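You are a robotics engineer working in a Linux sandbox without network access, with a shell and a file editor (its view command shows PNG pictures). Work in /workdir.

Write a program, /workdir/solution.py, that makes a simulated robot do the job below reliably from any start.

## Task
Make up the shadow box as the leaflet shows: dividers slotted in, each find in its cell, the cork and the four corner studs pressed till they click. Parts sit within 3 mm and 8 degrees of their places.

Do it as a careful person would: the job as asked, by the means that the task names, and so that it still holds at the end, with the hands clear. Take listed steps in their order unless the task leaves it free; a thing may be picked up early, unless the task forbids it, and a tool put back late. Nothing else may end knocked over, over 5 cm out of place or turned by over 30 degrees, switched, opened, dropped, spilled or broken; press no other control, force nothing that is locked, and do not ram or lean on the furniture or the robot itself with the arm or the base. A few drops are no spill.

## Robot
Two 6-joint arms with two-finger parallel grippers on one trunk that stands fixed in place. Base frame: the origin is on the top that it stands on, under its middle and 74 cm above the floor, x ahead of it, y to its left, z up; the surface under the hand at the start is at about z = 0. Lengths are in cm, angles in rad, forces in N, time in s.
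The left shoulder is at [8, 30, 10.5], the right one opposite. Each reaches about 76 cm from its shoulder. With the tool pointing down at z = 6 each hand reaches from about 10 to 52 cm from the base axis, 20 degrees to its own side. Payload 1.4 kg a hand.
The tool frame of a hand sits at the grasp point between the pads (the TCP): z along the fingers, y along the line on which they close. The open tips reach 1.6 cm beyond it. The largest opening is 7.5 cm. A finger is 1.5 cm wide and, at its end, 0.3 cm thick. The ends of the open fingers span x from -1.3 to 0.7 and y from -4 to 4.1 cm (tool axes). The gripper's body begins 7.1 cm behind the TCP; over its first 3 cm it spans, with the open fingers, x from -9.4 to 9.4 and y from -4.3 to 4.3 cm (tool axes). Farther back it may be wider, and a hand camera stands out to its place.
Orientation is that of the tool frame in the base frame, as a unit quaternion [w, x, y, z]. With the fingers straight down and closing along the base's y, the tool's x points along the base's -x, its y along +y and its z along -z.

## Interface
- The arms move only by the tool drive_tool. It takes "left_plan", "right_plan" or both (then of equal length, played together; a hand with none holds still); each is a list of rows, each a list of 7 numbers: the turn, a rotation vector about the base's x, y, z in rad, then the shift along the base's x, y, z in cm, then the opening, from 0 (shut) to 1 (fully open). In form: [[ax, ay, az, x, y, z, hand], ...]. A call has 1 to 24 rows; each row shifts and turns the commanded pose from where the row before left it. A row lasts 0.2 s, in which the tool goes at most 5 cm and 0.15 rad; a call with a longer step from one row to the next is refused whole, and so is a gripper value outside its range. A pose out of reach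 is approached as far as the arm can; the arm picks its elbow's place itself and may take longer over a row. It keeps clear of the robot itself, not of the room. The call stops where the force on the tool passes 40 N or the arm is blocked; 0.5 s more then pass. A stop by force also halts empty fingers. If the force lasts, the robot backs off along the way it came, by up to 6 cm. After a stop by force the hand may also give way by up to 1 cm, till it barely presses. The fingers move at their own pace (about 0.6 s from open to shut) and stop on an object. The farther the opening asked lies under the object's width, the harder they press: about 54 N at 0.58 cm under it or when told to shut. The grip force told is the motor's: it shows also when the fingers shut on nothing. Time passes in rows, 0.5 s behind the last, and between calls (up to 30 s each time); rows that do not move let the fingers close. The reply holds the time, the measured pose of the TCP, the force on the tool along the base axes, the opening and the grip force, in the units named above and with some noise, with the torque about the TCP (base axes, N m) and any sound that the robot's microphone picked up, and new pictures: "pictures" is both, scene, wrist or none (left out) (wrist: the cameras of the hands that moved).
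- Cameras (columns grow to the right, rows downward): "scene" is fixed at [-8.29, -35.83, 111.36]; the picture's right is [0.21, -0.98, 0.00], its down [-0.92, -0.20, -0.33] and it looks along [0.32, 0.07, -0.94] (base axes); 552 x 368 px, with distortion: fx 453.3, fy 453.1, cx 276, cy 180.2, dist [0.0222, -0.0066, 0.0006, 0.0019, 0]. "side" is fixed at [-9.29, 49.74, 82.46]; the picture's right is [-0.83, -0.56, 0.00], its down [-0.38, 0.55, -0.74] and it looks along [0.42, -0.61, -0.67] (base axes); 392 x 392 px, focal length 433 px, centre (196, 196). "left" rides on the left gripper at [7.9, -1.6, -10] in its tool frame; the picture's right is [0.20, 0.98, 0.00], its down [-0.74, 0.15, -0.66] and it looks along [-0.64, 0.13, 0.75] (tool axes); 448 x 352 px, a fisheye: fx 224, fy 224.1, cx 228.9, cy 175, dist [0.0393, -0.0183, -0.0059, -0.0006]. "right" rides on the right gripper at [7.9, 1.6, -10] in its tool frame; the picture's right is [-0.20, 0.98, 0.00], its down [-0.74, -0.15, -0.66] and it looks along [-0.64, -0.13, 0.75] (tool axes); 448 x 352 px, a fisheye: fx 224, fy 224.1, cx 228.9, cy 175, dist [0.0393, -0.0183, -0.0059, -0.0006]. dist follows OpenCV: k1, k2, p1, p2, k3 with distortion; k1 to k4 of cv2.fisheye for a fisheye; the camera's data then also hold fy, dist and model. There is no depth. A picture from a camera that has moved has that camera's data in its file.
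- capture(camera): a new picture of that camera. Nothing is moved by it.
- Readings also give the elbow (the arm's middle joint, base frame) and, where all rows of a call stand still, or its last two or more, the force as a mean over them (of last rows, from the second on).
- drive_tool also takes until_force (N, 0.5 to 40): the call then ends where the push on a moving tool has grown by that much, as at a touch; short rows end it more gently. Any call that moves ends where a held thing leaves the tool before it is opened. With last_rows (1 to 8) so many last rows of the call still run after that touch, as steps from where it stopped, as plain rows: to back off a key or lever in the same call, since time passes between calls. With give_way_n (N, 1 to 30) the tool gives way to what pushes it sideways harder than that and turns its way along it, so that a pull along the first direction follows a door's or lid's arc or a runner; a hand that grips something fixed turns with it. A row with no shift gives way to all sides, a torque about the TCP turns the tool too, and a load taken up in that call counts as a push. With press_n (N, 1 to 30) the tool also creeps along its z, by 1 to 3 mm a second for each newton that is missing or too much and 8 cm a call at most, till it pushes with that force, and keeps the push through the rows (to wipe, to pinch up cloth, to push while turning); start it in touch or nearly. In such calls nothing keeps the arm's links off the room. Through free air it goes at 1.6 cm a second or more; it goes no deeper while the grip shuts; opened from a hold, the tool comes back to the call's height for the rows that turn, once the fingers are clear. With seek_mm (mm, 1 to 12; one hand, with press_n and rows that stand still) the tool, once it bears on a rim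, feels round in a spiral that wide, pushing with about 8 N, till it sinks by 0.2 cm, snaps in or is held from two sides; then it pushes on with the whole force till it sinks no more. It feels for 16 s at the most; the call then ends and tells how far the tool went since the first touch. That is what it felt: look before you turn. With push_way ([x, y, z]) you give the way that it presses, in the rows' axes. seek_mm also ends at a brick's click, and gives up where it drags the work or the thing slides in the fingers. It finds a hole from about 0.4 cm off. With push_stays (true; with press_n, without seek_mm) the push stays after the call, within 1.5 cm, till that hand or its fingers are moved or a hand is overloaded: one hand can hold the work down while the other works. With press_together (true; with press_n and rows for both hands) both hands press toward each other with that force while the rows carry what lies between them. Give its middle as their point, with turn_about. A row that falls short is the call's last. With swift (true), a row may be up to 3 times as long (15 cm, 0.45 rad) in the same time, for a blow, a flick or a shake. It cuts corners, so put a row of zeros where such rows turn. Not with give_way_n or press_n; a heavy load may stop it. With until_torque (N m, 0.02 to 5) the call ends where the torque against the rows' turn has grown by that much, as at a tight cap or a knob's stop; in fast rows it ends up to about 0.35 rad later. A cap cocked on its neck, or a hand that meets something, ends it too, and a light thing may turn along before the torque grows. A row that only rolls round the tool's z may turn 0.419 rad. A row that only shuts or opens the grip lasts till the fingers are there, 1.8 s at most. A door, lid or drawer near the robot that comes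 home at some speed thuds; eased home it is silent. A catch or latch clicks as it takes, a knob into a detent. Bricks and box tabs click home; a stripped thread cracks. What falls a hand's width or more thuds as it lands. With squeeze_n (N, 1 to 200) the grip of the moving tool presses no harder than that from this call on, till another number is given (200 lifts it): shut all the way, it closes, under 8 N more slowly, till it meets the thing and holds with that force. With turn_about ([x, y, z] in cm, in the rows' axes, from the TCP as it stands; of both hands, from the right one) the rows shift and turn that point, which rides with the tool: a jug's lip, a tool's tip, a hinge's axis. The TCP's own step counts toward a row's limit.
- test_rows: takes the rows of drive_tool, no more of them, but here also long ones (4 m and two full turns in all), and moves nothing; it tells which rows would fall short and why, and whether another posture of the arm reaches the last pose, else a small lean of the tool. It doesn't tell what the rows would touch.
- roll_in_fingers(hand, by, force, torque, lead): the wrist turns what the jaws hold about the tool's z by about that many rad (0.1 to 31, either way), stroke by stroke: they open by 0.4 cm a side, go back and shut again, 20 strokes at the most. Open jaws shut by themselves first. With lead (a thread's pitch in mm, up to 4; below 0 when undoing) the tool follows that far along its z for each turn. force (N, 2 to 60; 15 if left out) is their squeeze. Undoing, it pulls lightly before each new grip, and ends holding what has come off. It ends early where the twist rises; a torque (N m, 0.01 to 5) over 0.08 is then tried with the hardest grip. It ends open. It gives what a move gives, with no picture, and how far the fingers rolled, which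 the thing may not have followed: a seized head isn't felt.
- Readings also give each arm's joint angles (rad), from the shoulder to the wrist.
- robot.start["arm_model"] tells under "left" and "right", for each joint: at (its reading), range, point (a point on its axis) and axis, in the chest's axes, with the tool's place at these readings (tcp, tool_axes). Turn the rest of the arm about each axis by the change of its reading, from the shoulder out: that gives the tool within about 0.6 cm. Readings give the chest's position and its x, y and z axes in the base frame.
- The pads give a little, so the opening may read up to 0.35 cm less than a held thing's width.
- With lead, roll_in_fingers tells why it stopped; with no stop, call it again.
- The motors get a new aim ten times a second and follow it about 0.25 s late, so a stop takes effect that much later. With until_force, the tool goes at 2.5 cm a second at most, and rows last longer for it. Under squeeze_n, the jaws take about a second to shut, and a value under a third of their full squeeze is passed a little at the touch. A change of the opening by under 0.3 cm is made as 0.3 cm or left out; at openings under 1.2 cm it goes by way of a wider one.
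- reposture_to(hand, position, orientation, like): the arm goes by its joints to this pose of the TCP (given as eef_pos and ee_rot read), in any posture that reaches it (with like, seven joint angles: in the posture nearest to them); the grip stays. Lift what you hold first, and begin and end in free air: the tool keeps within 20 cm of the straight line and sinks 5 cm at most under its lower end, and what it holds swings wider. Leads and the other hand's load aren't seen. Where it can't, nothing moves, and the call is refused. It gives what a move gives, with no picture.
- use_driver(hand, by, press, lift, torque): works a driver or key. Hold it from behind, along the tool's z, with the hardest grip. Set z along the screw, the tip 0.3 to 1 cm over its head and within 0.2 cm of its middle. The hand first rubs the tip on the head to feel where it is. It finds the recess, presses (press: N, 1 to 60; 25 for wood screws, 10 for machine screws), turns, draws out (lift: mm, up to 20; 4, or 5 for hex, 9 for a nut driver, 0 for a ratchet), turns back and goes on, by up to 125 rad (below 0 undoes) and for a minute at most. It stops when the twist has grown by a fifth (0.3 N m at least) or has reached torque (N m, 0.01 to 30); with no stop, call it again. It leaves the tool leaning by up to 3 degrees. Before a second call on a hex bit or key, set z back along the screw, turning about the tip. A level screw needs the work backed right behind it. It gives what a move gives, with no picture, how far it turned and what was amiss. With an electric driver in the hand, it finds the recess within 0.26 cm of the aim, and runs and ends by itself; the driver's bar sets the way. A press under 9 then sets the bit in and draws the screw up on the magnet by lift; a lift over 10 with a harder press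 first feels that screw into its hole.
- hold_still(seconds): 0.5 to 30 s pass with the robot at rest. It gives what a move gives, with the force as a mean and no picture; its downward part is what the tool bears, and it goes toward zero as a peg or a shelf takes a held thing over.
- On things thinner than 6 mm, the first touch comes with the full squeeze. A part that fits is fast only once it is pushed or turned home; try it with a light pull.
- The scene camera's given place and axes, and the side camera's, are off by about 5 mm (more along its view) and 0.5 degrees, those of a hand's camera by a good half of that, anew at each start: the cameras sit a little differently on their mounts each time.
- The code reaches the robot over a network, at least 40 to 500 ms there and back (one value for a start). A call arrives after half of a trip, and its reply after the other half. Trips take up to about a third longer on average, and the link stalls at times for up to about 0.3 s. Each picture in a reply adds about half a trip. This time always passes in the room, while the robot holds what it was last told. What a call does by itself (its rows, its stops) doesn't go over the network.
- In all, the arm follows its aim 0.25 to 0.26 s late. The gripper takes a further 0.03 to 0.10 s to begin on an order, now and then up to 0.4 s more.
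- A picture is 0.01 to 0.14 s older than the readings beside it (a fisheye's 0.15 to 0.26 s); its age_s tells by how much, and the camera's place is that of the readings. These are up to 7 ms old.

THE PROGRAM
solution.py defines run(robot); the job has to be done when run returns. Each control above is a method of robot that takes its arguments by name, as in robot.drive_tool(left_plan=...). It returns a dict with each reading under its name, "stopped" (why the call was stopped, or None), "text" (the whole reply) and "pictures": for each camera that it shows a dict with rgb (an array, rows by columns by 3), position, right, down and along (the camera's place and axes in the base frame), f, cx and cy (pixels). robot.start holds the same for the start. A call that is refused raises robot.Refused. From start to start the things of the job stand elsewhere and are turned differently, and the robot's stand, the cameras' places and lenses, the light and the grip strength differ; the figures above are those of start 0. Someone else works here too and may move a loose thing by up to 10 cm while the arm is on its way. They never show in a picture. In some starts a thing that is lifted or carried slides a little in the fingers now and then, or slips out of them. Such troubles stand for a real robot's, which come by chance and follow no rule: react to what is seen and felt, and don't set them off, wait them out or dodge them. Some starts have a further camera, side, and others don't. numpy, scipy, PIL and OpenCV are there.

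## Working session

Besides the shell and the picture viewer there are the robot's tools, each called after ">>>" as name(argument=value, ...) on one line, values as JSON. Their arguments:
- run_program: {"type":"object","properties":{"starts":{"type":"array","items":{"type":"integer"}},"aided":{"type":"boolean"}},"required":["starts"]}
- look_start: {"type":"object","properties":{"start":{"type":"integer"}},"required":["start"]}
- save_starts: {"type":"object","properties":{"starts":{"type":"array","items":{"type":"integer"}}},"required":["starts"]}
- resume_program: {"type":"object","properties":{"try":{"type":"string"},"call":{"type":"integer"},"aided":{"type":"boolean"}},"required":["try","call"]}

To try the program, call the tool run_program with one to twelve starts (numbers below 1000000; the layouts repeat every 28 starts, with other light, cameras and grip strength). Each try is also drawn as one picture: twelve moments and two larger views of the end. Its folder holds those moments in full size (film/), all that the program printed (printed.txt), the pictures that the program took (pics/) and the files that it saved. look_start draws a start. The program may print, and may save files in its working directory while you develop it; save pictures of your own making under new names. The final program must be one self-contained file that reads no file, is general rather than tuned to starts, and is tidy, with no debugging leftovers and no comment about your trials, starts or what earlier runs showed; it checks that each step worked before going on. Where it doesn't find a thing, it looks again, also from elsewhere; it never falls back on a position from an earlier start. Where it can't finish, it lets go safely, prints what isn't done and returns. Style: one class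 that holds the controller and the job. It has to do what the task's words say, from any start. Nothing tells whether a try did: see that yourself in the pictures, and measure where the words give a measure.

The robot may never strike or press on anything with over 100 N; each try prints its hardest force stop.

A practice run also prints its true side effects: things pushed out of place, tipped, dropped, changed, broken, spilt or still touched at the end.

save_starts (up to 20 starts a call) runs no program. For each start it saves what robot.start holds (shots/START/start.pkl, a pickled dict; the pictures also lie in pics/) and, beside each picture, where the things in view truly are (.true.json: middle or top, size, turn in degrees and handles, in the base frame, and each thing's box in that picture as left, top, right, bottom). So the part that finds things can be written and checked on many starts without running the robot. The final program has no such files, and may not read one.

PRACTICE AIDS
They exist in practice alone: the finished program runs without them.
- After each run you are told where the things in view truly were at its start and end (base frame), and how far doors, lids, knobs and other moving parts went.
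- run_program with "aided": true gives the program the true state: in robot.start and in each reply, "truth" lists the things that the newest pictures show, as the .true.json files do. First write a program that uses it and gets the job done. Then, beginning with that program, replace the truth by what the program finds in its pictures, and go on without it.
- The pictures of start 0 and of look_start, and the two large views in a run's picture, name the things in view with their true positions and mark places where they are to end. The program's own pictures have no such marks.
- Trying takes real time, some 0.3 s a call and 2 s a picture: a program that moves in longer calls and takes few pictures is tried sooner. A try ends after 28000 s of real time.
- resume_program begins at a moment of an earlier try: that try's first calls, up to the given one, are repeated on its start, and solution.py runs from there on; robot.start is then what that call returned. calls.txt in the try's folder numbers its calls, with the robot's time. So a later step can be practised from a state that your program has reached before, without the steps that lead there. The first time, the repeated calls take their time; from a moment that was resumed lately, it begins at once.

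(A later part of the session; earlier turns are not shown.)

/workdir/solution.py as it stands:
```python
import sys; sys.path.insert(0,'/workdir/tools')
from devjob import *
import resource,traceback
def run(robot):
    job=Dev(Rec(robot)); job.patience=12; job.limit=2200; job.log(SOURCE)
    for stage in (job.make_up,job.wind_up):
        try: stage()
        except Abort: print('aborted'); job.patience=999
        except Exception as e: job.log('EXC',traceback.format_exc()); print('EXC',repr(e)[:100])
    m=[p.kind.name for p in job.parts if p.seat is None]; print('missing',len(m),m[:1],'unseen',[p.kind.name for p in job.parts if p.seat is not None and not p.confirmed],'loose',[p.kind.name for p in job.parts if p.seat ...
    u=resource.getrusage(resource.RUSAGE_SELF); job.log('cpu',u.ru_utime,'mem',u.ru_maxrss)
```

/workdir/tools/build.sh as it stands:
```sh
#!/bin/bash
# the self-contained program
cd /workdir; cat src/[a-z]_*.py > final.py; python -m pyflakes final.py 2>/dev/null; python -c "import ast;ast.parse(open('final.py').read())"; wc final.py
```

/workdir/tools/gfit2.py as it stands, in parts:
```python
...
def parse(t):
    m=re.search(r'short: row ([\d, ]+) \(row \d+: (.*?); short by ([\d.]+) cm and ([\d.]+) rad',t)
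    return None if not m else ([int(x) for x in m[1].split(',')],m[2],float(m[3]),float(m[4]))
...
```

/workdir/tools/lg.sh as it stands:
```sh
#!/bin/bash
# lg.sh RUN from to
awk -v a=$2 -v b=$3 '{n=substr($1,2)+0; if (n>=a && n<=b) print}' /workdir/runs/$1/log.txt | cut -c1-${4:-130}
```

```bash
cd /workdir; tools/lg.sh 039_start253 173 290 | cut -c1-200 | head -130
```

```text
#173 t426  glide rise  err [0.04 0.12 -0.48] F [0 1 -2] 
#173 t426  box share 0.88 n 493 [-0.05 0.07 0.04] [-1 -3 3]
#173 t426 SEATED short divider rating 1.00 share 1.00 n 41 [0.00 -0.00 -0.00] [2 -5 1]
#173 t426 PLAN bottle right lean 20  cost 1.5 w2.0/4.0 lead 0 gap 17.4 from [41 3] to [31 -14] 
#177 t438  measure bottle 0.87 [0.04 0.16 -0.22 0.00]
#177 t438  measure corner stud 1.00 [0.03 0.09 0.14 0.00]
#178 t441  settle True n 1 err [0.02 0.01 -0.04] 
#179 t444  glide feel_table  err [0.07 0.06 0.67] F [2 2 6] 
#179 t444  table 0.12
#184 t455  settle True n 5 err [0.05 0.03 0.22] 
#185 t457  close True 1.83 23.6 [-0.01 -0.01 -0.09]
#186 t460  glide rise  err [-0.07 -0.11 -0.85] F [-0 -0 -1] 
#186 t460  held merit 0.27 0.30 [0.00 0.00 0.00] [0 0 0]  
#186 t460 pick True
#188 t464  box share 0.89 n 493 [0.13 -0.17 -0.06] [-8 2 -7]
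#188 t464  held merit 0.37 0.39 [0.00 0.00 0.00] [0 0 0]  
#189 t467  settle True n 1 err [0.02 0.06 -0.08] miss [-0.05 -0.05 1.00] 3
#190 t467  box share 0.88 n 423 [-0.02 -0.06 -0.00] [-6 5 1]
#190 t467  held merit 0.46 0.49 [0.12 0.03 -0.04] [-1 -2 0]  miss [0.12 -0.04 0.95] -0
#193 t475  settle True n 3 err [0.01 -0.02 -0.03] miss [0.00 0.02 0.90] 3
#194 t477  glide lower_to  err [-0.06 -0.14 0.72] F [-2 -0 7] miss [0.15 0.06 0.60] 3
#194 t477  BLOCKED excess -0.03 miss [0.15 0.06 0.60] 3
#195 t477  box share 0.90 n 411 [-0.01 -0.06 -0.05] [-6 4 -1]
#195 t477  held merit 0.49 0.52 [-0.03 -0.00 0.01] [3 -4 0]  miss [0.08 0.07 0.66] 5
#200 t490  settle True n 5 err [0.03 0.09 0.04] miss [-0.08 -0.03 0.97] -3
#201 t492  glide lower_to  err [0.02 -0.01 0.80] F [-2 0 6] miss [-0.02 -0.00 0.68] 1
#202 t497  WIGGLE insert miss [-0.11 -0.01 0.68] 5
#202 t497  BLOCKED excess 0.05 miss [-0.11 -0.01 0.68] 5
#203 t497  box share 0.89 n 408 [-0.00 -0.04 -0.03] [-2 4 2]
#203 t497  held merit 0.37 0.54 [-0.05 0.02 0.02] [0 0 -0]  miss [-0.17 -0.03 0.66] 4
#206 t505  settle True n 3 err [0.05 0.02 0.04] miss [0.02 0.03 0.97] -0
#207 t508  glide lower_to  err [0.03 -0.04 0.81] F [-0 0 8] miss [0.07 0.05 0.69] 0
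#208 t513  WIGGLE insert miss [-0.01 -0.04 0.65] 2
#208 t513  BLOCKED excess 0.02 miss [-0.01 -0.04 0.65] 2
#209 t513  box share 0.90 n 408 [-0.11 -0.06 -0.02] [-3 2 3]
#209 t513  held merit 0.49 0.57 [0.02 -0.00 -0.01] [5 -5 -0]  miss [0.06 0.06 0.65] -1
#214 t525  settle True n 5 err [0.11 0.06 0.06] miss [-0.20 0.02 0.99] 5
#215 t527  glide lower_to  err [0.05 0.08 0.80] F [-0 -0 8] miss [-0.17 -0.04 0.68] 1
#216 t533  WIGGLE insert miss [-0.25 -0.11 0.64] -0
#216 t533  BLOCKED excess 0.01 miss [-0.25 -0.11 0.64] -0
#217 t533  box share 0.89 n 417 [-0.05 -0.04 -0.03] [-3 4 3]
#217 t533  held merit 0.33 0.47 [0.00 0.00 0.00] [0 0 0]  miss [-0.25 -0.10 0.66] -2
#222 t546  settle True n 5 err [0.16 0.08 0.14] miss [-0.18 0.12 1.07] 1
#223 t548  glide lower_to  err [0.08 -0.03 0.80] F [-0 0 6] miss [-0.07 0.14 0.68] -0
#224 t553  WIGGLE insert miss [-0.14 0.06 0.65] 5
#224 t553  BLOCKED excess 0.02 miss [-0.14 0.06 0.65] 5
#225 t553  box share 0.89 n 409 [0.01 -0.00 -0.04] [-2 2 1]
#225 t553  held merit 0.31 0.50 [0.00 0.00 0.00] [0 0 0]  miss [-0.15 0.03 0.65] 5
#230 t565  settle True n 5 err [-0.10 -0.04 -0.04] miss [0.11 -0.11 0.89] -4
#231 t568  glide lower_to  err [0.03 -0.02 0.80] F [-2 -1 6] miss [-0.02 -0.04 0.68] 1
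#232 t573  WIGGLE insert miss [-0.13 -0.06 0.67] 8
#232 t573  BLOCKED excess 0.04 miss [-0.13 -0.06 0.67] 8
#233 t573  box share 0.90 n 409 [0.03 0.04 -0.02] [-3 2 -2]
#233 t573  held merit 0.35 0.55 [0.00 0.00 0.00] [0 0 0]  miss [-0.13 -0.11 0.66] 10
#237 t583  settle True n 4 err [-0.08 0.02 0.05] miss [0.18 -0.05 0.98] 0
#238 t585  glide lower_to  err [-0.00 0.03 0.80] F [-2 -1 6] miss [0.12 -0.04 0.68] 0
#239 t590  WIGGLE insert miss [-0.01 -0.12 0.66] 1
#239 t590  BLOCKED excess 0.03 miss [-0.01 -0.12 0.66] 1
#240 t590  box share 0.91 n 415 [-0.04 -0.01 -0.02] [-2 1 2]
#240 t590  held merit 0.39 0.50 [0.04 -0.01 -0.01] [-2 1 -0]  miss [0.05 -0.06 0.66] -1
#245 t603  settle True n 5 err [-0.05 0.03 -0.11] miss [-0.12 -0.05 0.82] 3
#246 t606  glide lower_to  err [-0.09 0.02 0.80] F [-0 0 6] miss [-0.11 -0.08 0.69] 4
#247 t611  WIGGLE insert miss [-0.23 -0.17 0.66] 7
#247 t611  BLOCKED excess 0.03 miss [-0.23 -0.17 0.66] 7
#248 t611  box share 0.89 n 416 [-0.04 -0.04 -0.00] [-0 3 2]
#248 t611  held merit 0.33 0.54 [0.00 0.00 0.00] [0 0 0]  miss [-0.23 -0.13 0.65] 6
#253 t624  settle True n 5 err [-0.02 -0.09 -0.04] miss [0.18 0.15 0.89] 2
#254 t626  glide lower_to  err [0.07 -0.05 0.79] F [-1 -0 8] miss [0.07 0.18 0.67] 0
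#255 t631  WIGGLE insert miss [-0.06 0.11 0.68] 3
#255 t631  BLOCKED excess 0.05 miss [-0.06 0.11 0.68] 3
#256 t631  box share 0.90 n 412 [0.00 0.01 0.02] [-1 2 -1]
#256 t631  held merit 0.41 0.56 [0.08 0.01 -0.03] [-6 1 0]  miss [0.02 0.07 0.65] 4
#258 t636  settle True n 2 err [-0.02 -0.04 -0.07] miss [-0.04 -0.07 0.86] 0
#259 t639  glide lower_to  err [0.04 -0.08 0.76] F [-1 -1 8] miss [-0.07 -0.02 0.64] -1
#260 t644  WIGGLE insert miss [-0.26 -0.04 0.63] 3
#260 t644  BLOCKED excess 0.00 miss [-0.26 -0.04 0.63] 3
#261 t644  box share 0.89 n 408 [0.01 0.02 0.01] [-0 1 -0]
#261 t644  held merit 0.36 0.51 [0.00 0.00 0.00] [0 0 0]  miss [-0.25 -0.06 0.65] 3
#266 t656  settle True n 5 err [0.11 -0.11 -0.12] miss [0.08 0.06 0.81] 1
#267 t658  glide lower_to  err [0.10 -0.11 0.79] F [-2 -2 6] miss [0.09 0.06 0.67] 1
#268 t664  WIGGLE insert miss [-0.07 -0.03 0.65] 2
#268 t664  BLOCKED excess 0.02 miss [-0.07 -0.03 0.65] 2
#269 t664  box share 0.91 n 412 [-0.03 0.00 0.01] [-2 1 1]
#269 t664  held merit 0.40 0.51 [0.08 0.04 -0.03] [-1 1 0]  miss [0.03 -0.04 0.65] 1
#274 t676  settle True n 5 err [0.08 0.07 0.06] miss [-0.19 0.10 0.99] -3
#275 t678  glide lower_to  err [0.01 0.08 0.77] F [0 -0 7] miss [-0.14 0.04 0.64] -0
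#276 t684  WIGGLE insert miss [-0.23 -0.03 0.64] 6
#277 t686  glide work_in 3 err [0.02 0.11 0.75] F [-2 -2 9] miss [-0.22 0.00 0.59] 6
#278 t691  WIGGLE work_in miss [-0.25 -0.00 0.57] 7
#279 t692  glide work_in 5 err [0.02 0.16 0.77] F [-1 -2 11] miss [-0.25 -0.04 0.54] 8
#280 t698  WIGGLE work_in miss [-0.29 0.02 0.55] 4
#281 t700  glide work_in 7 err [0.06 0.11 0.75] F [0 -1 14] miss [-0.26 0.03 0.50] 5
#282 t701  glide ease  err [0.11 0.03 0.16] F [1 0 1] miss [-0.38 0.06 0.66] 10
#283 t701  box share 0.87 n 390 [0.02 0.05 0.05] [-1 1 -2]
#283 t701  held merit 0.32 0.39 [0.00 0.00 0.00] [0 0 0]  miss [-0.38 -0.00 0.62] 12
#283 t701 insert False miss [-0.38 -0.00 0.62] 12
#284 t704  glide ease  err [0.04 -0.03 -0.01] F [-0 -1 2] 
#285 t706  glide rise  err [-0.03 0.02 -0.54] F [-0 -0 -3] 
#285 t706   deliver -> False 
#285 t706 SET_DOWN
#287 t709  held merit 0.31 0.31 [0.00 0.00 0.00] [0 0 0]  
#288 t712  settle True n 1 err [-0.02 0.15 -0.07] 
#289 t714  glide feel_table  err [0.03 -0.06 0.37] F [-1 0 5] 
#289 t714  table -0.18
#290 t715  glide ease  err [0.02 -0.03 0.04] F [0 0 1] 
```

```bash
cd /workdir; tools/build.sh; cp final.py solution.py; awk 'length>140' solution.py | wc -l; grep -n "print(" solution.py; grep -n "open(\|pickle\|truth\|import " solution.py; python - <<'E'
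import ast,re
s=open('solution.py').read()
t=ast.parse(s)
names=[n.name for n in ast.walk(t) if isinstance(n,(ast.FunctionDef,ast.ClassDef))]
print([n for n in names if len(re.findall(r'\b'+n+r'\b',s))<2])
print([n.name for n in t.body if isinstance(n,ast.ClassDef)])
E
```

```text
  2272  16080 126017 final.py
0
2260:                print(fault, ", ".join(names))
2262:            print("The shadow box is made up.")
2271:            print("Had to stop:", repr(error))
7:import contextlib
8:import re
9:from functools import lru_cache
10:from itertools import islice, permutations
11:from types import SimpleNamespace as Record
13:import cv2
14:import numpy as np
15:from scipy.ndimage import gaussian_filter1d
16:from scipy.optimize import linear_sum_assignment
['run', '__init__']
['ShadowBoxJob']
```

>>> run_program(starts=[259,260,261,262,263,264,265,266,267,268,269,270])

```text
start 259: the program ran to its end; ended at 1049 s after 603 calls; force stops 0; side effects: none; picture: runs/040_start259/film.png
truly, at the start (base frame, cm): shadow box middle [28.0, -20.0, 2.1], turned -90.0 degrees; red spool middle [6.7, -45.7, 1.4], turned -161.0 degrees; teal spool middle [38.9, -43.8, 1.4], turned -140.0 degrees; tiny bottle middle [44.1, -20.3, 1.6], turned 162.0 degrees; large cog middle [17.5, -62.3, 0.4], turned 90.0 degrees; small cog middle [34.8, -37.5, 0.4], turned -108.0 degrees; large disc bead middle [35.0, -65.8, 0.4], turned -121.0 degrees; small disc bead middle [22.7, -44.8, 0.4], turned -12.0 degrees; domino middle [17.0, -21.3, 0.5], turned -159.0 degrees; resin mask middle [33.6, -55.2, 0.5], turned 0.0 degrees; thimble middle [20.1, -37.2, 1.1], turned 103.0 degrees; long divider middle [21.5, 8.3, 1.8], turned -90.0 degrees; short divider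 middle [26.0, 8.3, 1.8], turned -90.0 degrees; short divider middle [30.5, 8.3, 1.8], turned -90.0 degrees; short divider middle [35.0, 8.3, 1.8], turned -90.0 degrees; cork middle [42.1, -65.7, 0.7], turned 109.0 degrees
truly, at the end (base frame, cm): shadow box middle [28.0, -20.0, 2.1], turned -90.0 degrees; red spool middle [31.2, -11.0, 2.0], turned -38.0 degrees; teal spool middle [24.9, -29.0, 2.0], turned -123.0 degrees; tiny bottle middle [31.2, -23.0, 2.2], turned 179.0 degrees; large cog middle [31.1, -29.0, 2.6], turned 116.0 degrees; small cog middle [31.2, -29.0, 3.4], turned -55.0 degrees; large disc bead middle [24.9, -11.0, 2.6], turned 15.0 degrees; small disc bead middle [24.9, -11.0, 3.4], turned 81.0 degrees; domino middle [24.9, -17.0, 2.7], turned 90.0 degrees; resin mask middle [31.2, -17.0, 2.9], turned -90.0 degrees; thimble middle [24.9, -23.0, 2.7], turned 166.0 degrees; long divider middle [28.0, -20.0, 1.9], turned -90.0 degrees; short divider middle [28.0, -26.0, 1.9], turned 180.0 degrees; short divider middle [28.1, -14.0, 1.9], turned -180.0 degrees; short divider middle [28.0, -20.0, 1.9], turned 180.0 degrees; cork middle [31.2, -23.0, 3.9], turned 156.0 degrees
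The shadow box is made up.

start 260: the program ran to its end; ended at 1029 s after 543 calls; force stops 0; side effects: none; picture: runs/040_start260/film.png
truly, at the start (base frame, cm): shadow box middle [28.0, -10.0, 2.1], turned -90.0 degrees; red spool middle [42.1, -48.3, 1.4], turned 97.0 degrees; teal spool middle [39.2, -10.8, 1.4], turned 77.0 degrees; tiny bottle middle [13.0, -22.7, 1.6], turned 124.0 degrees; large cog middle [26.7, -27.4, 0.4], turned -25.0 degrees; small cog middle [17.7, -58.5, 0.4], turned 118.0 degrees; large disc bead middle [20.2, -28.9, 0.4], turned -174.0 degrees; small disc bead middle [25.2, -44.4, 0.4], turned 15.0 degrees; domino middle [14.3, -7.0, 0.5], turned 23.0 degrees; resin mask middle [35.5, -28.0, 0.5], turned -41.0 degrees; thimble middle [38.6, 2.4, 1.1], turned -109.0 degrees; long divider middle [21.5, 18.3, 1.8], turned -90.0 degrees; short divider middle [26.0, 18.3, 1.8], turned -90.0 degrees; short divider middle [30.5, 18.3, 1.8], turned -90.0 degrees; short divider middle [35.0, 18.3, 1.8], turned -90.0 degrees; cork middle [31.5, -36.4, 0.7], turned -133.0 degrees
truly, at the end (base frame, cm): shadow box middle [28.0, -10.0, 2.1], turned -90.0 degrees; red spool middle [31.2, -1.0, 2.0], turned 154.0 degrees; teal spool middle [24.8, -19.0, 2.0], turned 44.0 degrees; tiny bottle middle [31.2, -13.0, 2.2], turned 122.0 degrees; large cog middle [31.1, -19.1, 2.6], turned 39.0 degrees; small cog middle [31.1, -19.0, 3.4], turned -161.0 degrees; large disc bead middle [24.9, -1.0, 2.6], turned -41.0 degrees; small disc bead middle [24.9, -1.0, 3.4], turned 103.0 degrees; domino middle [24.8, -7.0, 2.7], turned -90.0 degrees; resin mask middle [31.2, -7.1, 2.9], turned -90.0 degrees; thimble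 middle [24.8, -13.0, 2.7], turned -68.0 degrees; long divider middle [28.0, -10.0, 1.9], turned -90.0 degrees; short divider middle [27.9, -16.0, 1.9], turned 179.0 degrees; short divider middle [27.9, -10.0, 1.9], turned 0.0 degrees; short divider middle [28.0, -3.9, 1.9], turned 0.0 degrees; cork middle [31.2, -13.0, 3.9], turned -103.0 degrees
The shadow box is made up.

start 261: the program ran to its end; ended at 931 s after 507 calls; force stops 0; side effects: none; picture: runs/040_start261/film.png
truly, at the start (base frame, cm): shadow box middle [20.9, 9.0, 2.1], turned -17.0 degrees; red spool middle [21.8, -31.1, 1.4], turned 143.0 degrees; teal spool middle [39.1, -9.8, 1.4], turned -49.0 degrees; tiny bottle middle [41.1, 4.7, 1.6], turned -20.0 degrees; large cog middle [11.8, -14.8, 0.4], turned -74.0 degrees; small cog middle [35.0, -15.8, 0.4], turned -75.0 degrees; large disc bead middle [29.7, -16.7, 0.4], turned 20.0 degrees; small disc bead middle [43.8, -16.1, 0.4], turned 45.0 degrees; domino middle [42.7, -32.0, 0.5], turned -132.0 degrees; resin mask middle [30.1, -9.6, 0.5], turned 177.0 degrees; thimble middle [21.4, -4.6, 1.1], turned 6.0 degrees; long divider middle [23.3, 38.5, 1.8], turned -93.0 degrees; short divider middle [26.0, 38.3, 1.8], turned -90.0 degrees; short divider middle [30.5, 38.3, 1.8], turned -90.0 degrees; short divider middle [35.0, 38.3, 1.8], turned -90.0 degrees; cork middle [30.5, -29.0, 0.7], turned -151.0 degrees
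truly, at the end (base frame, cm): shadow box middle [20.9, 9.0, 2.1], turned -17.0 degrees; red spool middle [13.3, 14.7, 2.0], turned -101.0 degrees; teal spool middle [28.5, 3.2, 2.0], turned -52.0 degrees; tiny bottle middle [24.8, 11.1, 2.2], turned -8.0 degrees; large cog middle [30.4, 9.4, 2.6], turned -43.0 degrees; small cog middle [30.5, 9.3, 3.4], turned -16.0 degrees; large disc bead middle [11.4, 8.6, 2.6], turned 106.0 degrees; small disc bead middle [11.4, 8.7, 3.4], turned -148.0 degrees; domino middle [17.2, 6.9, 2.7], turned -18.0 degrees; resin mask middle [19.1, 13.0, 2.9], turned -17.0 degrees; thimble middle [22.8, 5.0, 2.7], turned 17.0 degrees; long divider middle [20.9, 9.0, 1.9], turned 163.0 degrees; short divider middle [20.9, 9.0, 1.9], turned 73.0 degrees; short divider middle [15.2, 10.8, 1.9], turned 73.0 degrees; short divider middle [26.6, 7.2, 1.9], turned 73.0 degrees; cork middle [24.8, 11.1, 3.9], turned 160.0 degrees
The shadow box is made up.

start 262: the program ran to its end; ended at 953 s after 552 calls; force stops 0; side effects: none; picture: runs/040_start262/film.png
truly, at the start (base frame, cm): shadow box middle [27.8, -1.0, 2.1], turned -88.0 degrees; red spool middle [25.5, -18.8, 1.4], turned 42.0 degrees; teal spool middle [11.5, -38.2, 1.4], turned 143.0 degrees; tiny bottle middle [23.4, -24.5, 1.6], turned 38.0 degrees; large cog middle [12.5, -15.6, 0.4], turned -145.0 degrees; small cog middle [27.7, -35.0, 0.4], turned -80.0 degrees; large disc bead middle [39.3, -31.0, 0.4], turned -16.0 degrees; small disc bead middle [44.3, -24.7, 0.4], turned -90.0 degrees; domino middle [35.4, -42.6, 0.5], turned 144.0 degrees; resin mask middle [16.1, -27.8, 0.5], turned -1.0 degrees; thimble middle [31.5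, -23.6, 1.1], turned 122.0 degrees; long divider middle [21.5, 28.3, 1.8], turned -90.0 degrees; short divider middle [26.0, 28.3, 1.8], turned -90.0 degrees; short divider middle [30.5, 28.3, 1.8], turned -90.0 degrees; short divider middle [35.0, 28.3, 1.8], turned -90.0 degrees; cork middle [48.1, -27.6, 0.7], turned 90.0 degrees
truly, at the end (base frame, cm): shadow box middle [27.8, -0.9, 2.1], turned -88.0 degrees; red spool middle [30.6, 8.1, 2.0], turned 74.0 degrees; teal spool middle [25.0, -10.1, 2.0], turned 146.0 degrees; tiny bottle middle [31.1, -3.8, 2.2], turned 115.0 degrees; large cog middle [31.3, -9.8, 2.6], turned -76.0 degrees; small cog middle [31.4, -9.8, 3.4], turned -14.0 degrees; large disc bead middle [24.3, 7.9, 2.6], turned 47.0 degrees; small disc bead middle [24.3, 7.9, 3.4], turned -73.0 degrees; domino middle [24.5, 1.9, 2.7], turned 92.0 degrees; resin mask middle [30.9, 2.1, 2.9], turned -88.0 degrees; thimble middle [24.7, -4.1, 2.7], turned 110.0 degrees; long divider middle [27.8, -0.9, 1.9], turned -88.0 degrees; short divider middle [27.6, 5.1, 1.9], turned 2.0 degrees; short divider middle [27.8, -0.9, 1.9], turned 2.0 degrees; short divider middle [28.0, -6.9, 1.9], turned 2.0 degrees; cork middle [31.1, -3.8, 3.9], turned 167.0 degrees
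The shadow box is made up.

start 263: the program ran to its end; ended at 902 s after 520 calls; force stops 0; side effects: none; picture: runs/040_start263/film.png
truly, at the start (base frame, cm): shadow box middle [27.0, -0.9, 2.1], turned -94.0 degrees; red spool middle [29.3, -45.9, 1.4], turned -128.0 degrees; teal spool middle [16.1, -21.4, 1.4], turned 142.0 degrees; tiny bottle middle [40.6, -30.3, 1.6], turned 152.0 degrees; large cog middle [24.5, -29.1, 0.4], turned -19.0 degrees; small cog middle [13.4, -7.4, 0.4], turned -55.0 degrees; large disc bead middle [45.2, 2.1, 0.4], turned -117.0 degrees; small disc bead middle [18.9, -44.5, 0.4], turned 126.0 degrees; domino middle [5.4, -7.1, 0.5], turned 117.0 degrees; resin mask middle [31.9, -37.1, 0.5], turned -49.0 degrees; thimble middle [16.5, -36.9, 1.1], turned -19.0 degrees; long divider middle [21.5, 28.3, 1.8], turned -90.0 degrees; short divider middle [26.0, 28.3, 1.8], turned -90.0 degrees; short divider middle [30.5, 28.3, 1.8], turned -90.0 degrees; short divider middle [35.0, 28.3, 1.8], turned -90.0 degrees; cork middle [16.8, -28.3, 0.7], turned 85.0 degrees
truly, at the end (base frame, cm): shadow box middle [27.0, -0.9, 2.1], turned -94.0 degrees; red spool middle [30.9, 7.8, 2.0], turned -47.0 degrees; teal spool middle [23.2, -9.7, 2.0], turned 152.0 degrees; tiny bottle middle [29.9, -4.2, 2.2], turned -123.0 degrees; large cog middle [29.5, -10.2, 2.6], turned 60.0 degrees; small cog middle [29.5, -10.2, 3.4], turned -90.0 degrees; large disc bead middle [24.6, 8.2, 2.6], turned -62.0 degrees; small disc bead middle [24.6, 8.2, 3.4], turned -149.0 degrees; domino middle [24.1, 2.3, 2.7], turned 86.0 degrees; resin mask middle [30.4, 1.8, 2.9], turned -94.0 degrees; thimble middle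 [23.7, -3.7, 2.7], turned 67.0 degrees; long divider middle [27.1, -0.9, 1.9], turned -94.0 degrees; short divider middle [27.5, 5.1, 1.9], turned -4.0 degrees; short divider middle [27.1, -0.9, 1.9], turned -4.0 degrees; short divider middle [26.6, -6.9, 1.9], turned -4.0 degrees; cork middle [29.9, -4.2, 3.9], turned 110.0 degrees
The shadow box is made up.

start 264: the program ran to its end; ended at 669 s after 290 calls; force stops 0; side effects: none; picture: runs/040_start264/film.png
truly, at the start (base frame, cm): shadow box middle [26.5, -14.8, 2.1], turned -2.0 degrees; red spool middle [20.5, -37.6, 1.4], turned 53.0 degrees; teal spool middle [35.3, -29.4, 1.4], turned -77.0 degrees; tiny bottle middle [32.1, -42.4, 1.6], turned -88.0 degrees; large cog middle [20.4, -48.8, 0.4], turned -17.0 degrees; small cog middle [30.1, -28.2, 0.4], turned -63.0 degrees; large disc bead middle [10.1, -48.0, 0.4], turned 93.0 degrees; small disc bead middle [45.0, -59.0, 0.4], turned 35.0 degrees; domino middle [27.3, -35.3, 0.5], turned -112.0 degrees; resin mask middle [46.7, -45.8, 0.5], turned 132.0 degrees; thimble middle [14.2, -39.8, 1.1], turned -107.0 degrees; long divider middle [21.5, 8.3, 1.8], turned -90.0 degrees; short divider middle [26.0, 8.3, 1.8], turned -90.0 degrees; short divider middle [30.5, 8.3, 1.8], turned -90.0 degrees; short divider middle [35.0, 8.3, 1.8], turned -90.0 degrees; cork middle [39.4, -43.7, 0.7], turned 118.0 degrees
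truly, at the end (base frame, cm): shadow box middle [26.5, -14.8, 2.1], turned -2.0 degrees; red spool middle [20.5, -37.6, 1.4], turned 53.0 degrees; teal spool middle [35.3, -29.4, 1.4], turned -77.0 degrees; tiny bottle middle [32.1, -42.4, 1.6], turned -88.0 degrees; large cog middle [20.4, -48.8, 0.4], turned -17.0 degrees; small cog middle [30.1, -28.2, 0.4], turned -63.0 degrees; large disc bead middle [10.1, -48.0, 0.4], turned 93.0 degrees; small disc bead middle [45.0, -59.0, 0.4], turned 35.0 degrees; domino middle [27.3, -35.3, 0.5], turned -112.0 degrees; resin mask middle [46.7, -45.8, 0.5], turned 132.0 degrees; thimble middle [14.2, -39.8, 1.1], turned -107.0 degrees; long divider middle [33.1, 25.8, 0.2], turned -43.0 degrees; short divider middle [26.0, 8.3, 1.8], turned -90.0 degrees; short divider middle [30.5, 8.3, 1.8], turned -90.0 degrees; short divider middle [35.0, 8.3, 1.8], turned -90.0 degrees; cork middle [39.4, -43.7, 0.7], turned 118.0 degrees
Not done, not in the box: long divider, short divider, short divider, short divider, bottle, teal spool, red spool, cork, large bead, large cog, small bead, small cog, thimble, domino, mask, corner stud, corner stud, corner stud, corner stud

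start 265: the program ran to its end; ended at 858 s after 504 calls; force stops 0; side effects: none; picture: runs/040_start265/film.png
truly, at the start (base frame, cm): shadow box middle [26.8, -8.5, 2.1], turned -90.0 degrees; red spool middle [15.1, -24.3, 1.4], turned -34.0 degrees; teal spool middle [35.8, -50.3, 1.4], turned 167.0 degrees; tiny bottle middle [36.7, -33.7, 1.6], turned 13.0 degrees; large cog middle [41.2, -27.2, 0.4], turned 75.0 degrees; small cog middle [42.4, -51.2, 0.4], turned 133.0 degrees; large disc bead middle [14.2, -16.1, 0.4], turned -49.0 degrees; small disc bead middle [31.5, -26.2, 0.4], turned 64.0 degrees; domino middle [38.9, -0.4, 0.5], turned 132.0 degrees; resin mask middle [31.7, -40.5, 0.5], turned 27.0 degrees; thimble middle [42.4, -33.4, 1.1], turned -137.0 degrees; long divider middle [21.5, 18.3, 1.8], turned -90.0 degrees; short divider middle [26.0, 18.3, 1.8], turned -90.0 degrees; short divider middle [30.5, 18.3, 1.8], turned -90.0 degrees; short divider middle [35.0, 18.3, 1.8], turned -90.0 degrees; cork middle [23.9, -45.7, 0.7], turned 130.0 degrees
truly, at the end (base frame, cm): shadow box middle [26.8, -8.5, 2.1], turned -90.0 degrees; red spool middle [29.9, 0.5, 2.0], turned 147.0 degrees; teal spool middle [23.6, -17.5, 2.0], turned -163.0 degrees; tiny bottle middle [29.9, -11.5, 2.2], turned 102.0 degrees; large cog middle [29.9, -17.5, 2.6], turned 117.0 degrees; small cog middle [29.9, -17.5, 3.4], turned 128.0 degrees; large disc bead middle [23.6, 0.6, 2.6], turned -64.0 degrees; small disc bead middle [23.7, 0.6, 3.4], turned 108.0 degrees; domino middle [23.6, -5.4, 2.7], turned 90.0 degrees; resin mask middle [29.9, -5.4, 2.9], turned -90.0 degrees; thimble middle [23.6, -11.4, 2.7],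 turned -138.0 degrees; long divider middle [26.8, -8.4, 1.9], turned -90.0 degrees; short divider middle [26.8, -2.4, 1.9], turned 0.0 degrees; short divider middle [26.8, -8.4, 1.9], turned 0.0 degrees; short divider middle [26.7, -14.4, 1.9], turned 180.0 degrees; cork middle [29.9, -11.5, 3.9], turned -170.0 degrees
The shadow box is made up.

start 266: the program ran to its end; ended at 1122 s after 616 calls; force stops 0; side effects: none; picture: runs/040_start266/film.png
truly, at the start (base frame, cm): shadow box middle [29.6, -9.7, 2.1], turned -95.0 degrees; red spool middle [40.3, -47.5, 1.4], turned -173.0 degrees; teal spool middle [11.0, -41.1, 1.4], turned -116.0 degrees; tiny bottle middle [35.6, -42.0, 1.6], turned -34.0 degrees; large cog middle [29.1, -44.1, 0.4], turned -140.0 degrees; small cog middle [16.9, -19.8, 0.4], turned -88.0 degrees; large disc bead middle [40.9, -41.2, 0.4], turned -88.0 degrees; small disc bead middle [40.1, -28.2, 0.4], turned 114.0 degrees; domino middle [9.1, -5.2, 0.5], turned -49.0 degrees; resin mask middle [7.8, -16.3, 0.5], turned 67.0 degrees; thimble middle [29.9, -50.3, 1.1], turned -51.0 degrees; long divider middle [23.3, 18.3, 1.8], turned -88.0 degrees; short divider middle [26.0, 18.3, 1.8], turned -90.0 degrees; short divider middle [30.5, 18.3, 1.8], turned -90.0 degrees; short divider middle [35.0, 18.3, 1.8], turned -90.0 degrees; cork middle [15.4, -41.2, 0.7], turned -152.0 degrees
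truly, at the end (base frame, cm): shadow box middle [29.7, -9.7, 2.1], turned -94.0 degrees; red spool middle [33.6, -1.0, 2.0], turned -149.0 degrees; teal spool middle [25.8, -18.5, 2.0], turned -119.0 degrees; tiny bottle middle [32.6, -13.0, 2.2], turned 79.0 degrees; large cog middle [32.1, -19.0, 2.6], turned -42.0 degrees; small cog middle [32.1, -19.0, 3.4], turned -165.0 degrees; large disc bead middle [27.3, -0.5, 2.6], turned 10.0 degrees; small disc bead middle [27.2, -0.5, 3.4], turned 123.0 degrees; domino middle [26.8, -6.5, 2.7], turned 86.0 degrees; resin mask middle [33.0, -6.9, 2.9], turned -94.0 degrees; thimble middle [26.2, -12.5, 2.7], turned 0.0 degrees; long divider middle [29.6, -9.7, 1.9], turned -94.0 degrees; short divider middle [30.1, -3.7, 1.9], turned -4.0 degrees; short divider middle [29.2, -15.7, 1.9], turned 176.0 degrees; short divider middle [29.6, -9.6, 1.9], turned -4.0 degrees; cork middle [32.6, -13.0, 3.9], turned -8.0 degrees
The shadow box is made up.

start 267: the program ran to its end; ended at 842 s after 478 calls; force stops 0; side effects: none; picture: runs/040_start267/film.png
truly, at the start (base frame, cm): shadow box middle [30.5, 20.6, 2.1], turned -81.0 degrees; red spool middle [14.7, 3.6, 1.4], turned -27.0 degrees; teal spool middle [8.2, 4.2, 1.4], turned 140.0 degrees; tiny bottle middle [43.6, 14.5, 1.6], turned -103.0 degrees; large cog middle [22.1, -12.7, 0.4], turned 149.0 degrees; small cog middle [42.3, 1.2, 0.4], turned -119.0 degrees; large disc bead middle [12.9, -7.5, 0.4], turned -167.0 degrees; small disc bead middle [34.8, -19.3, 0.4], turned -15.0 degrees; domino middle [19.9, -20.4, 0.5], turned 19.0 degrees; resin mask middle [34.2, -3.0, 0.5], turned 138.0 degrees; thimble middle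 [17.4, 12.5, 1.1], turned -62.0 degrees; long divider middle [21.5, 48.3, 1.8], turned -90.0 degrees; short divider middle [26.0, 48.3, 1.8], turned -90.0 degrees; short divider middle [30.5, 48.3, 1.8], turned -90.0 degrees; short divider middle [35.0, 48.3, 1.8], turned -90.0 degrees; cork middle [3.8, -14.5, 0.7], turned 96.0 degrees
truly, at the end (base frame, cm): shadow box middle [30.5, 20.6, 2.1], turned -81.0 degrees; red spool middle [32.2, 29.9, 2.0], turned 60.0 degrees; teal spool middle [28.7, 11.2, 2.0], turned 166.0 degrees; tiny bottle middle [34.1, 18.1, 2.2], turned 179.0 degrees; large cog middle [34.9, 12.2, 2.6], turned 174.0 degrees; small cog middle [34.9, 12.1, 3.4], turned -81.0 degrees; large disc bead middle [26.1, 29.0, 2.6], turned -80.0 degrees; small disc bead middle [26.0, 29.0, 3.4], turned 86.0 degrees; domino middle [26.9, 23.1, 2.7], turned 98.0 degrees; resin mask middle [33.1, 24.0, 2.9], turned -81.0 degrees; thimble middle [27.8, 17.2, 2.7], turned 10.0 degrees; long divider middle [30.5, 20.6, 1.9], turned 99.0 degrees; short divider middle [31.4, 14.7, 1.9], turned -171.0 degrees; short divider middle [30.5, 20.6, 1.9], turned -171.0 degrees; short divider middle [29.6, 26.5, 1.9], turned -171.0 degrees; cork middle [34.1, 18.1, 3.9], turned -88.0 degrees
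The shadow box is made up.

start 268: the program ran to its end; ended at 940 s after 500 calls; force stops 0; side effects: none; picture: runs/040_start268/film.png
truly, at the start (base frame, cm): shadow box middle [27.4, -3.5, 2.1], turned -86.0 degrees; red spool middle [20.1, -35.6, 1.4], turned 170.0 degrees; teal spool middle [33.1, -50.1, 1.4], turned -118.0 degrees; tiny bottle middle [41.1, -39.9, 1.6], turned 134.0 degrees; large cog middle [30.1, -36.0, 0.4], turned -31.0 degrees; small cog middle [36.2, -27.9, 0.4], turned -10.0 degrees; large disc bead middle [31.2, -29.3, 0.4], turned 50.0 degrees; small disc bead middle [33.2, -42.6, 0.4], turned -150.0 degrees; domino middle [10.3, -2.1, 0.5], turned 43.0 degrees; resin mask middle [40.0, -19.6, 0.5], turned -35.0 degrees; thimble middle [43.5, -6.6, 1.1], turned -117.0 degrees; long divider middle [21.5, 28.3, 1.8], turned -90.0 degrees; short divider middle [26.0, 28.3, 1.8], turned -90.0 degrees; short divider middle [30.5, 28.3, 1.8], turned -90.0 degrees; short divider middle [35.0, 28.3, 1.8], turned -90.0 degrees; cork middle [40.2, -12.0, 0.7], turned -134.0 degrees
truly, at the end (base frame, cm): shadow box middle [27.4, -3.5, 2.1], turned -86.0 degrees; red spool middle [29.9, 5.7, 2.0], turned -132.0 degrees; teal spool middle [24.9, -12.7, 2.0], turned -83.0 degrees; tiny bottle middle [30.7, -6.3, 2.2], turned -116.0 degrees; large cog middle [31.1, -12.3, 2.6], turned 44.0 degrees; small cog middle [31.2, -12.3, 3.4], turned 23.0 degrees; large disc bead middle [23.6, 5.3, 2.6], turned 144.0 degrees; small disc bead middle [23.6, 5.2, 3.4], turned -85.0 degrees; domino middle [24.0, -0.7, 2.7], turned 94.0 degrees; resin mask middle [30.2, -0.3, 2.9], turned -86.0 degrees; thimble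 middle [24.4, -6.8, 2.7], turned -22.0 degrees; long divider middle [27.4, -3.5, 1.9], turned -86.0 degrees; short divider middle [27.0, 2.5, 1.9], turned 4.0 degrees; short divider middle [27.4, -3.5, 1.9], turned 4.0 degrees; short divider middle [27.8, -9.5, 1.9], turned -176.0 degrees; cork middle [30.7, -6.3, 3.9], turned -130.0 degrees
The shadow box is made up.

start 269: the program ran to its end; ended at 1077 s after 552 calls; force stops 0; side effects: none; picture: runs/040_start269/film.png
truly, at the start (base frame, cm): shadow box middle [30.7, -2.4, 2.1], turned -97.0 degrees; red spool middle [29.5, -38.9, 1.4], turned -84.0 degrees; teal spool middle [18.8, 3.7, 1.4], turned -37.0 degrees; tiny bottle middle [26.0, 14.4, 1.6], turned -35.0 degrees; large cog middle [14.5, -42.3, 0.4], turned -114.0 degrees; small cog middle [44.0, 15.3, 0.4], turned 66.0 degrees; large disc bead middle [42.3, -43.5, 0.4], turned -175.0 degrees; small disc bead middle [43.5, -11.6, 0.4], turned 125.0 degrees; domino middle [25.1, -23.4, 0.5], turned -29.0 degrees; resin mask middle [36.7, -24.1, 0.5], turned -146.0 degrees; thimble middle [13.7, -23.9, 1.1], turned -17.0 degrees; long divider middle [21.5, 28.3, 1.8], turned -90.0 degrees; short divider middle [26.0, 28.3, 1.8], turned -90.0 degrees; short divider middle [30.5, 28.3, 1.8], turned -90.0 degrees; short divider middle [35.0, 28.3, 1.8], turned -90.0 degrees; cork middle [21.7, -30.5, 0.7], turned -63.0 degrees
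truly, at the end (base frame, cm): shadow box middle [30.7, -2.3, 2.1], turned -97.0 degrees; red spool middle [34.9, 6.2, 2.0], turned -19.0 degrees; teal spool middle [26.6, -10.9, 2.0], turned -118.0 degrees; tiny bottle middle [33.6, -5.7, 2.2], turned -75.0 degrees; large cog middle [32.8, -11.7, 2.6], turned -71.0 degrees; small cog middle [32.8, -11.6, 3.4], turned 12.0 degrees; large disc bead middle [28.6, 6.9, 2.6], turned -111.0 degrees; small disc bead middle [28.6, 7.0, 3.4], turned -156.0 degrees; domino middle [27.9, 1.0, 2.7], turned -96.0 degrees; resin mask middle [34.2, 0.3, 2.9], turned -97.0 degrees; thimble middle [27.2, -5.0, 2.7], turned 169.0 degrees; long divider middle [30.7, -2.3, 1.9], turned -97.0 degrees; short divider middle [30.7, -2.3, 1.9], turned -7.0 degrees; short divider middle [30.1, -8.2, 1.9], turned -7.0 degrees; short divider middle [31.4, 3.6, 1.9], turned -7.0 degrees; cork middle [33.6, -5.7, 3.9], turned 17.0 degrees
The shadow box is made up.

start 270: the program ran to its end; ended at 928 s after 540 calls; force stops 0; side effects: none; picture: runs/040_start270/film.png
truly, at the start (base frame, cm): shadow box middle [28.0, -10.0, 2.1], turned -90.0 degrees; red spool middle [48.0, -43.5, 1.4], turned 32.0 degrees; teal spool middle [39.1, -50.4, 1.4], turned 72.0 degrees; tiny bottle middle [34.6, -46.2, 1.6], turned 77.0 degrees; large cog middle [12.7, -21.4, 0.4], turned -113.0 degrees; small cog middle [39.7, -0.9, 0.4], turned 127.0 degrees; large disc bead middle [24.3, -36.8, 0.4], turned -141.0 degrees; small disc bead middle [38.8, -23.3, 0.4], turned 105.0 degrees; domino middle [4.4, -44.1, 0.5], turned 82.0 degrees; resin mask middle [18.2, -51.4, 0.5], turned 51.0 degrees; thimble middle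 [24.9, -27.0, 1.1], turned 83.0 degrees; long divider middle [21.5, 18.3, 1.8], turned -90.0 degrees; short divider middle [26.0, 18.3, 1.8], turned -90.0 degrees; short divider middle [30.5, 18.3, 1.8], turned -90.0 degrees; short divider middle [35.0, 18.3, 1.8], turned -90.0 degrees; cork middle [42.4, -5.2, 0.7], turned 153.0 degrees
truly, at the end (base frame, cm): shadow box middle [28.0, -10.0, 2.1], turned -90.0 degrees; red spool middle [31.1, -1.0, 2.0], turned 104.0 degrees; teal spool middle [24.9, -19.0, 2.0], turned 71.0 degrees; tiny bottle middle [31.2, -13.0, 2.2], turned -165.0 degrees; large cog middle [31.2, -19.0, 2.6], turned -38.0 degrees; small cog middle [31.1, -19.0, 3.4], turned -125.0 degrees; large disc bead middle [24.8, -1.0, 2.6], turned -22.0 degrees; small disc bead middle [24.9, -1.0, 3.4], turned 148.0 degrees; domino middle [24.8, -7.0, 2.7], turned 90.0 degrees; resin mask middle [31.1, -7.0, 2.9], turned -90.0 degrees; thimble middle [24.8, -13.1, 2.7], turned 81.0 degrees; long divider middle [28.0, -10.0, 1.9], turned -90.0 degrees; short divider middle [28.0, -4.0, 1.9], turned 0.0 degrees; short divider middle [28.0, -10.0, 1.9], turned 0.0 degrees; short divider middle [28.0, -16.0, 1.9], turned 0.0 degrees; cork middle [31.2, -13.0, 3.9], turned 76.0 degrees
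The shadow box is made up.
```

View /workdir/runs/040_start264/film.png

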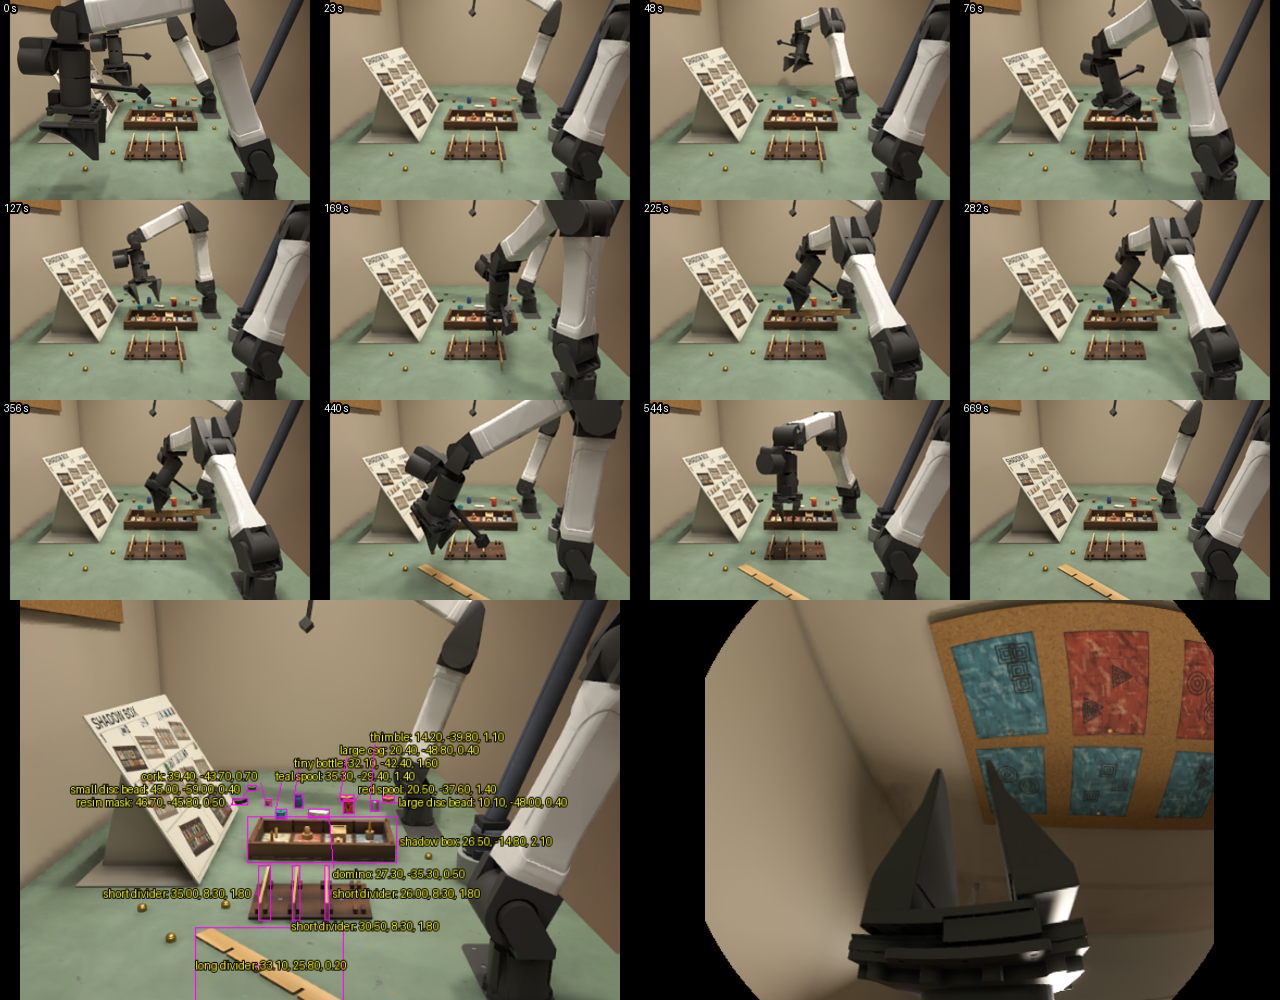

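```bash
cd /workdir; cp final.py final_040.py; head -70 runs/040_start264/calls.txt | cut -c1-170; ls runs/040_start264/pics | wc -l; cat tools/show.py
```

```text
1 2.6 s test_rows
2 6.4 s drive_tool
3 6.5 s test_rows
4 10.5 s drive_tool
5 10.7 s test_rows
6 12.3 s drive_tool
7 12.6 s test_rows
8 17.6 s drive_tool
9 17.9 s test_rows
10 22.5 s drive_tool
11 22.6 s test_rows
12 27.3 s drive_tool
13 27.5 s test_rows
14 29.7 s drive_tool
15 29.9 s test_rows
16 32.7 s drive_tool
17 33.0 s test_rows
18 36.7 s drive_tool
19 37.0 s test_rows
20 42.4 s drive_tool
21 44.0 s drive_tool
22 44.2 s test_rows
23 48.2 s drive_tool
24 50.4 s test_rows
25 54.0 s drive_tool
26 54.2 s test_rows
27 58.2 s drive_tool
28 58.4 s test_rows
29 61.0 s drive_tool
30 61.2 s test_rows
31 63.7 s drive_tool
32 63.9 s test_rows
33 69.3 s drive_tool
34 70.3 s drive_tool
35 70.5 s test_rows
36 75.7 s drive_tool
37 75.9 s test_rows
38 79.8 s drive_tool
39 80.0 s test_rows
40 83.0 s drive_tool
41 83.2 s test_rows
42 85.4 s drive_tool
43 85.6 s test_rows
44 91.2 s drive_tool
45 92.4 s drive_tool
46 92.5 s test_rows
47 97.2 s drive_tool
48 127.4 s test_rows
49 131.8 s drive_tool
50 133.0 s drive_tool
51 133.2 s test_rows
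52 137.8 s drive_tool
53 138.4 s test_rows
54 142.2 s drive_tool
55 143.4 s drive_tool
56 143.6 s test_rows
57 148.8 s drive_tool
58 149.6 s test_rows
59 154.4 s drive_tool
60 154.6 s test_rows
61 158.8 s drive_tool
62 161.0 s drive_tool
63 162.8 s drive_tool
64 164.7 s drive_tool
65 164.8 s capture
66 167.1 s drive_tool
67 168.9 s drive_tool
68 170.7 s drive_tool
69 172.6 s drive_tool
70 174.4 s drive_tool
144
# show.py RUN out.png scale half n1 n2 ... : pictures of calls with the logged fits
from dev import *
def fits(run):
    try: return calls(f'/workdir/runs/{run}/fits.pkl')
    except FileNotFoundError: return []
def picture(C,n):
    while not C[n][2].get('pictures'): n-=1
    return list(C[n][2]['pictures'].items())[0]
def shown(run,ns,s,half,box=True,marks=True):
    C=calls(f'/workdir/runs/{run}/calls.pkl'); F=fits(run); out=[]
    for n in ns:
        name,p=picture(C,n); v=Record(image=p['rgb'].astype(np.float32),lens=lens_of(p)); v.clear=np.full(v.image.shape[:2],255,np.uint8)
        im=cv2.resize(bgr(v),None,fx=s,fy=s,interpolation=cv2.INTER_CUBIC); c=project(v.lens,inverse(CAMERA[name])[:3,3]+[0,0,0]) if name in HANDS else (200,180)
        c=project(v.lens,apply(inverse(CAMERA[name]),[0,0,1.8]))
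        for m,nm,hand,gr,items in F:
            if m==n and marks:
                v.clear=clear_pixels(v.lens,np.eye(4),np.empty((0,4)),gr)
                for it,col in zip(items,[(255,255,0),(0,255,255)]):
                    if it and not hasattr(it[0],'contents'): it[0].contents=()
                    if it and (box or col[0]): draw(v,it[0],it[1],s,it[2],im,col,r=9)
                if nm=='seated': c=project(v.lens,items[0][1][:3,3])
        im=crop(im,c,s,half) if half else im[::-1,::-1].copy()
        cv2.putText(im,str(n),(3,14),0,.5,(255,255,255),1); out.append(im)
    return out
if __name__=='__main__':
    run,s,half,cols=sys.argv[1],float(sys.argv[2]),int(sys.argv[3]),int(sys.argv[4])
    ims=shown(run,[int(a) for a in sys.argv[5:]],s,half,box=not os.environ.get('NOBOX'),marks=not os.environ.get('BARE'))
    while len(ims)%cols: ims.append(ims[0]*0)
    cv2.imwrite('/workdir/v/a.png',np.vstack([np.hstack(ims[i:i+cols]) for i in range(0,len(ims),cols)]))
```

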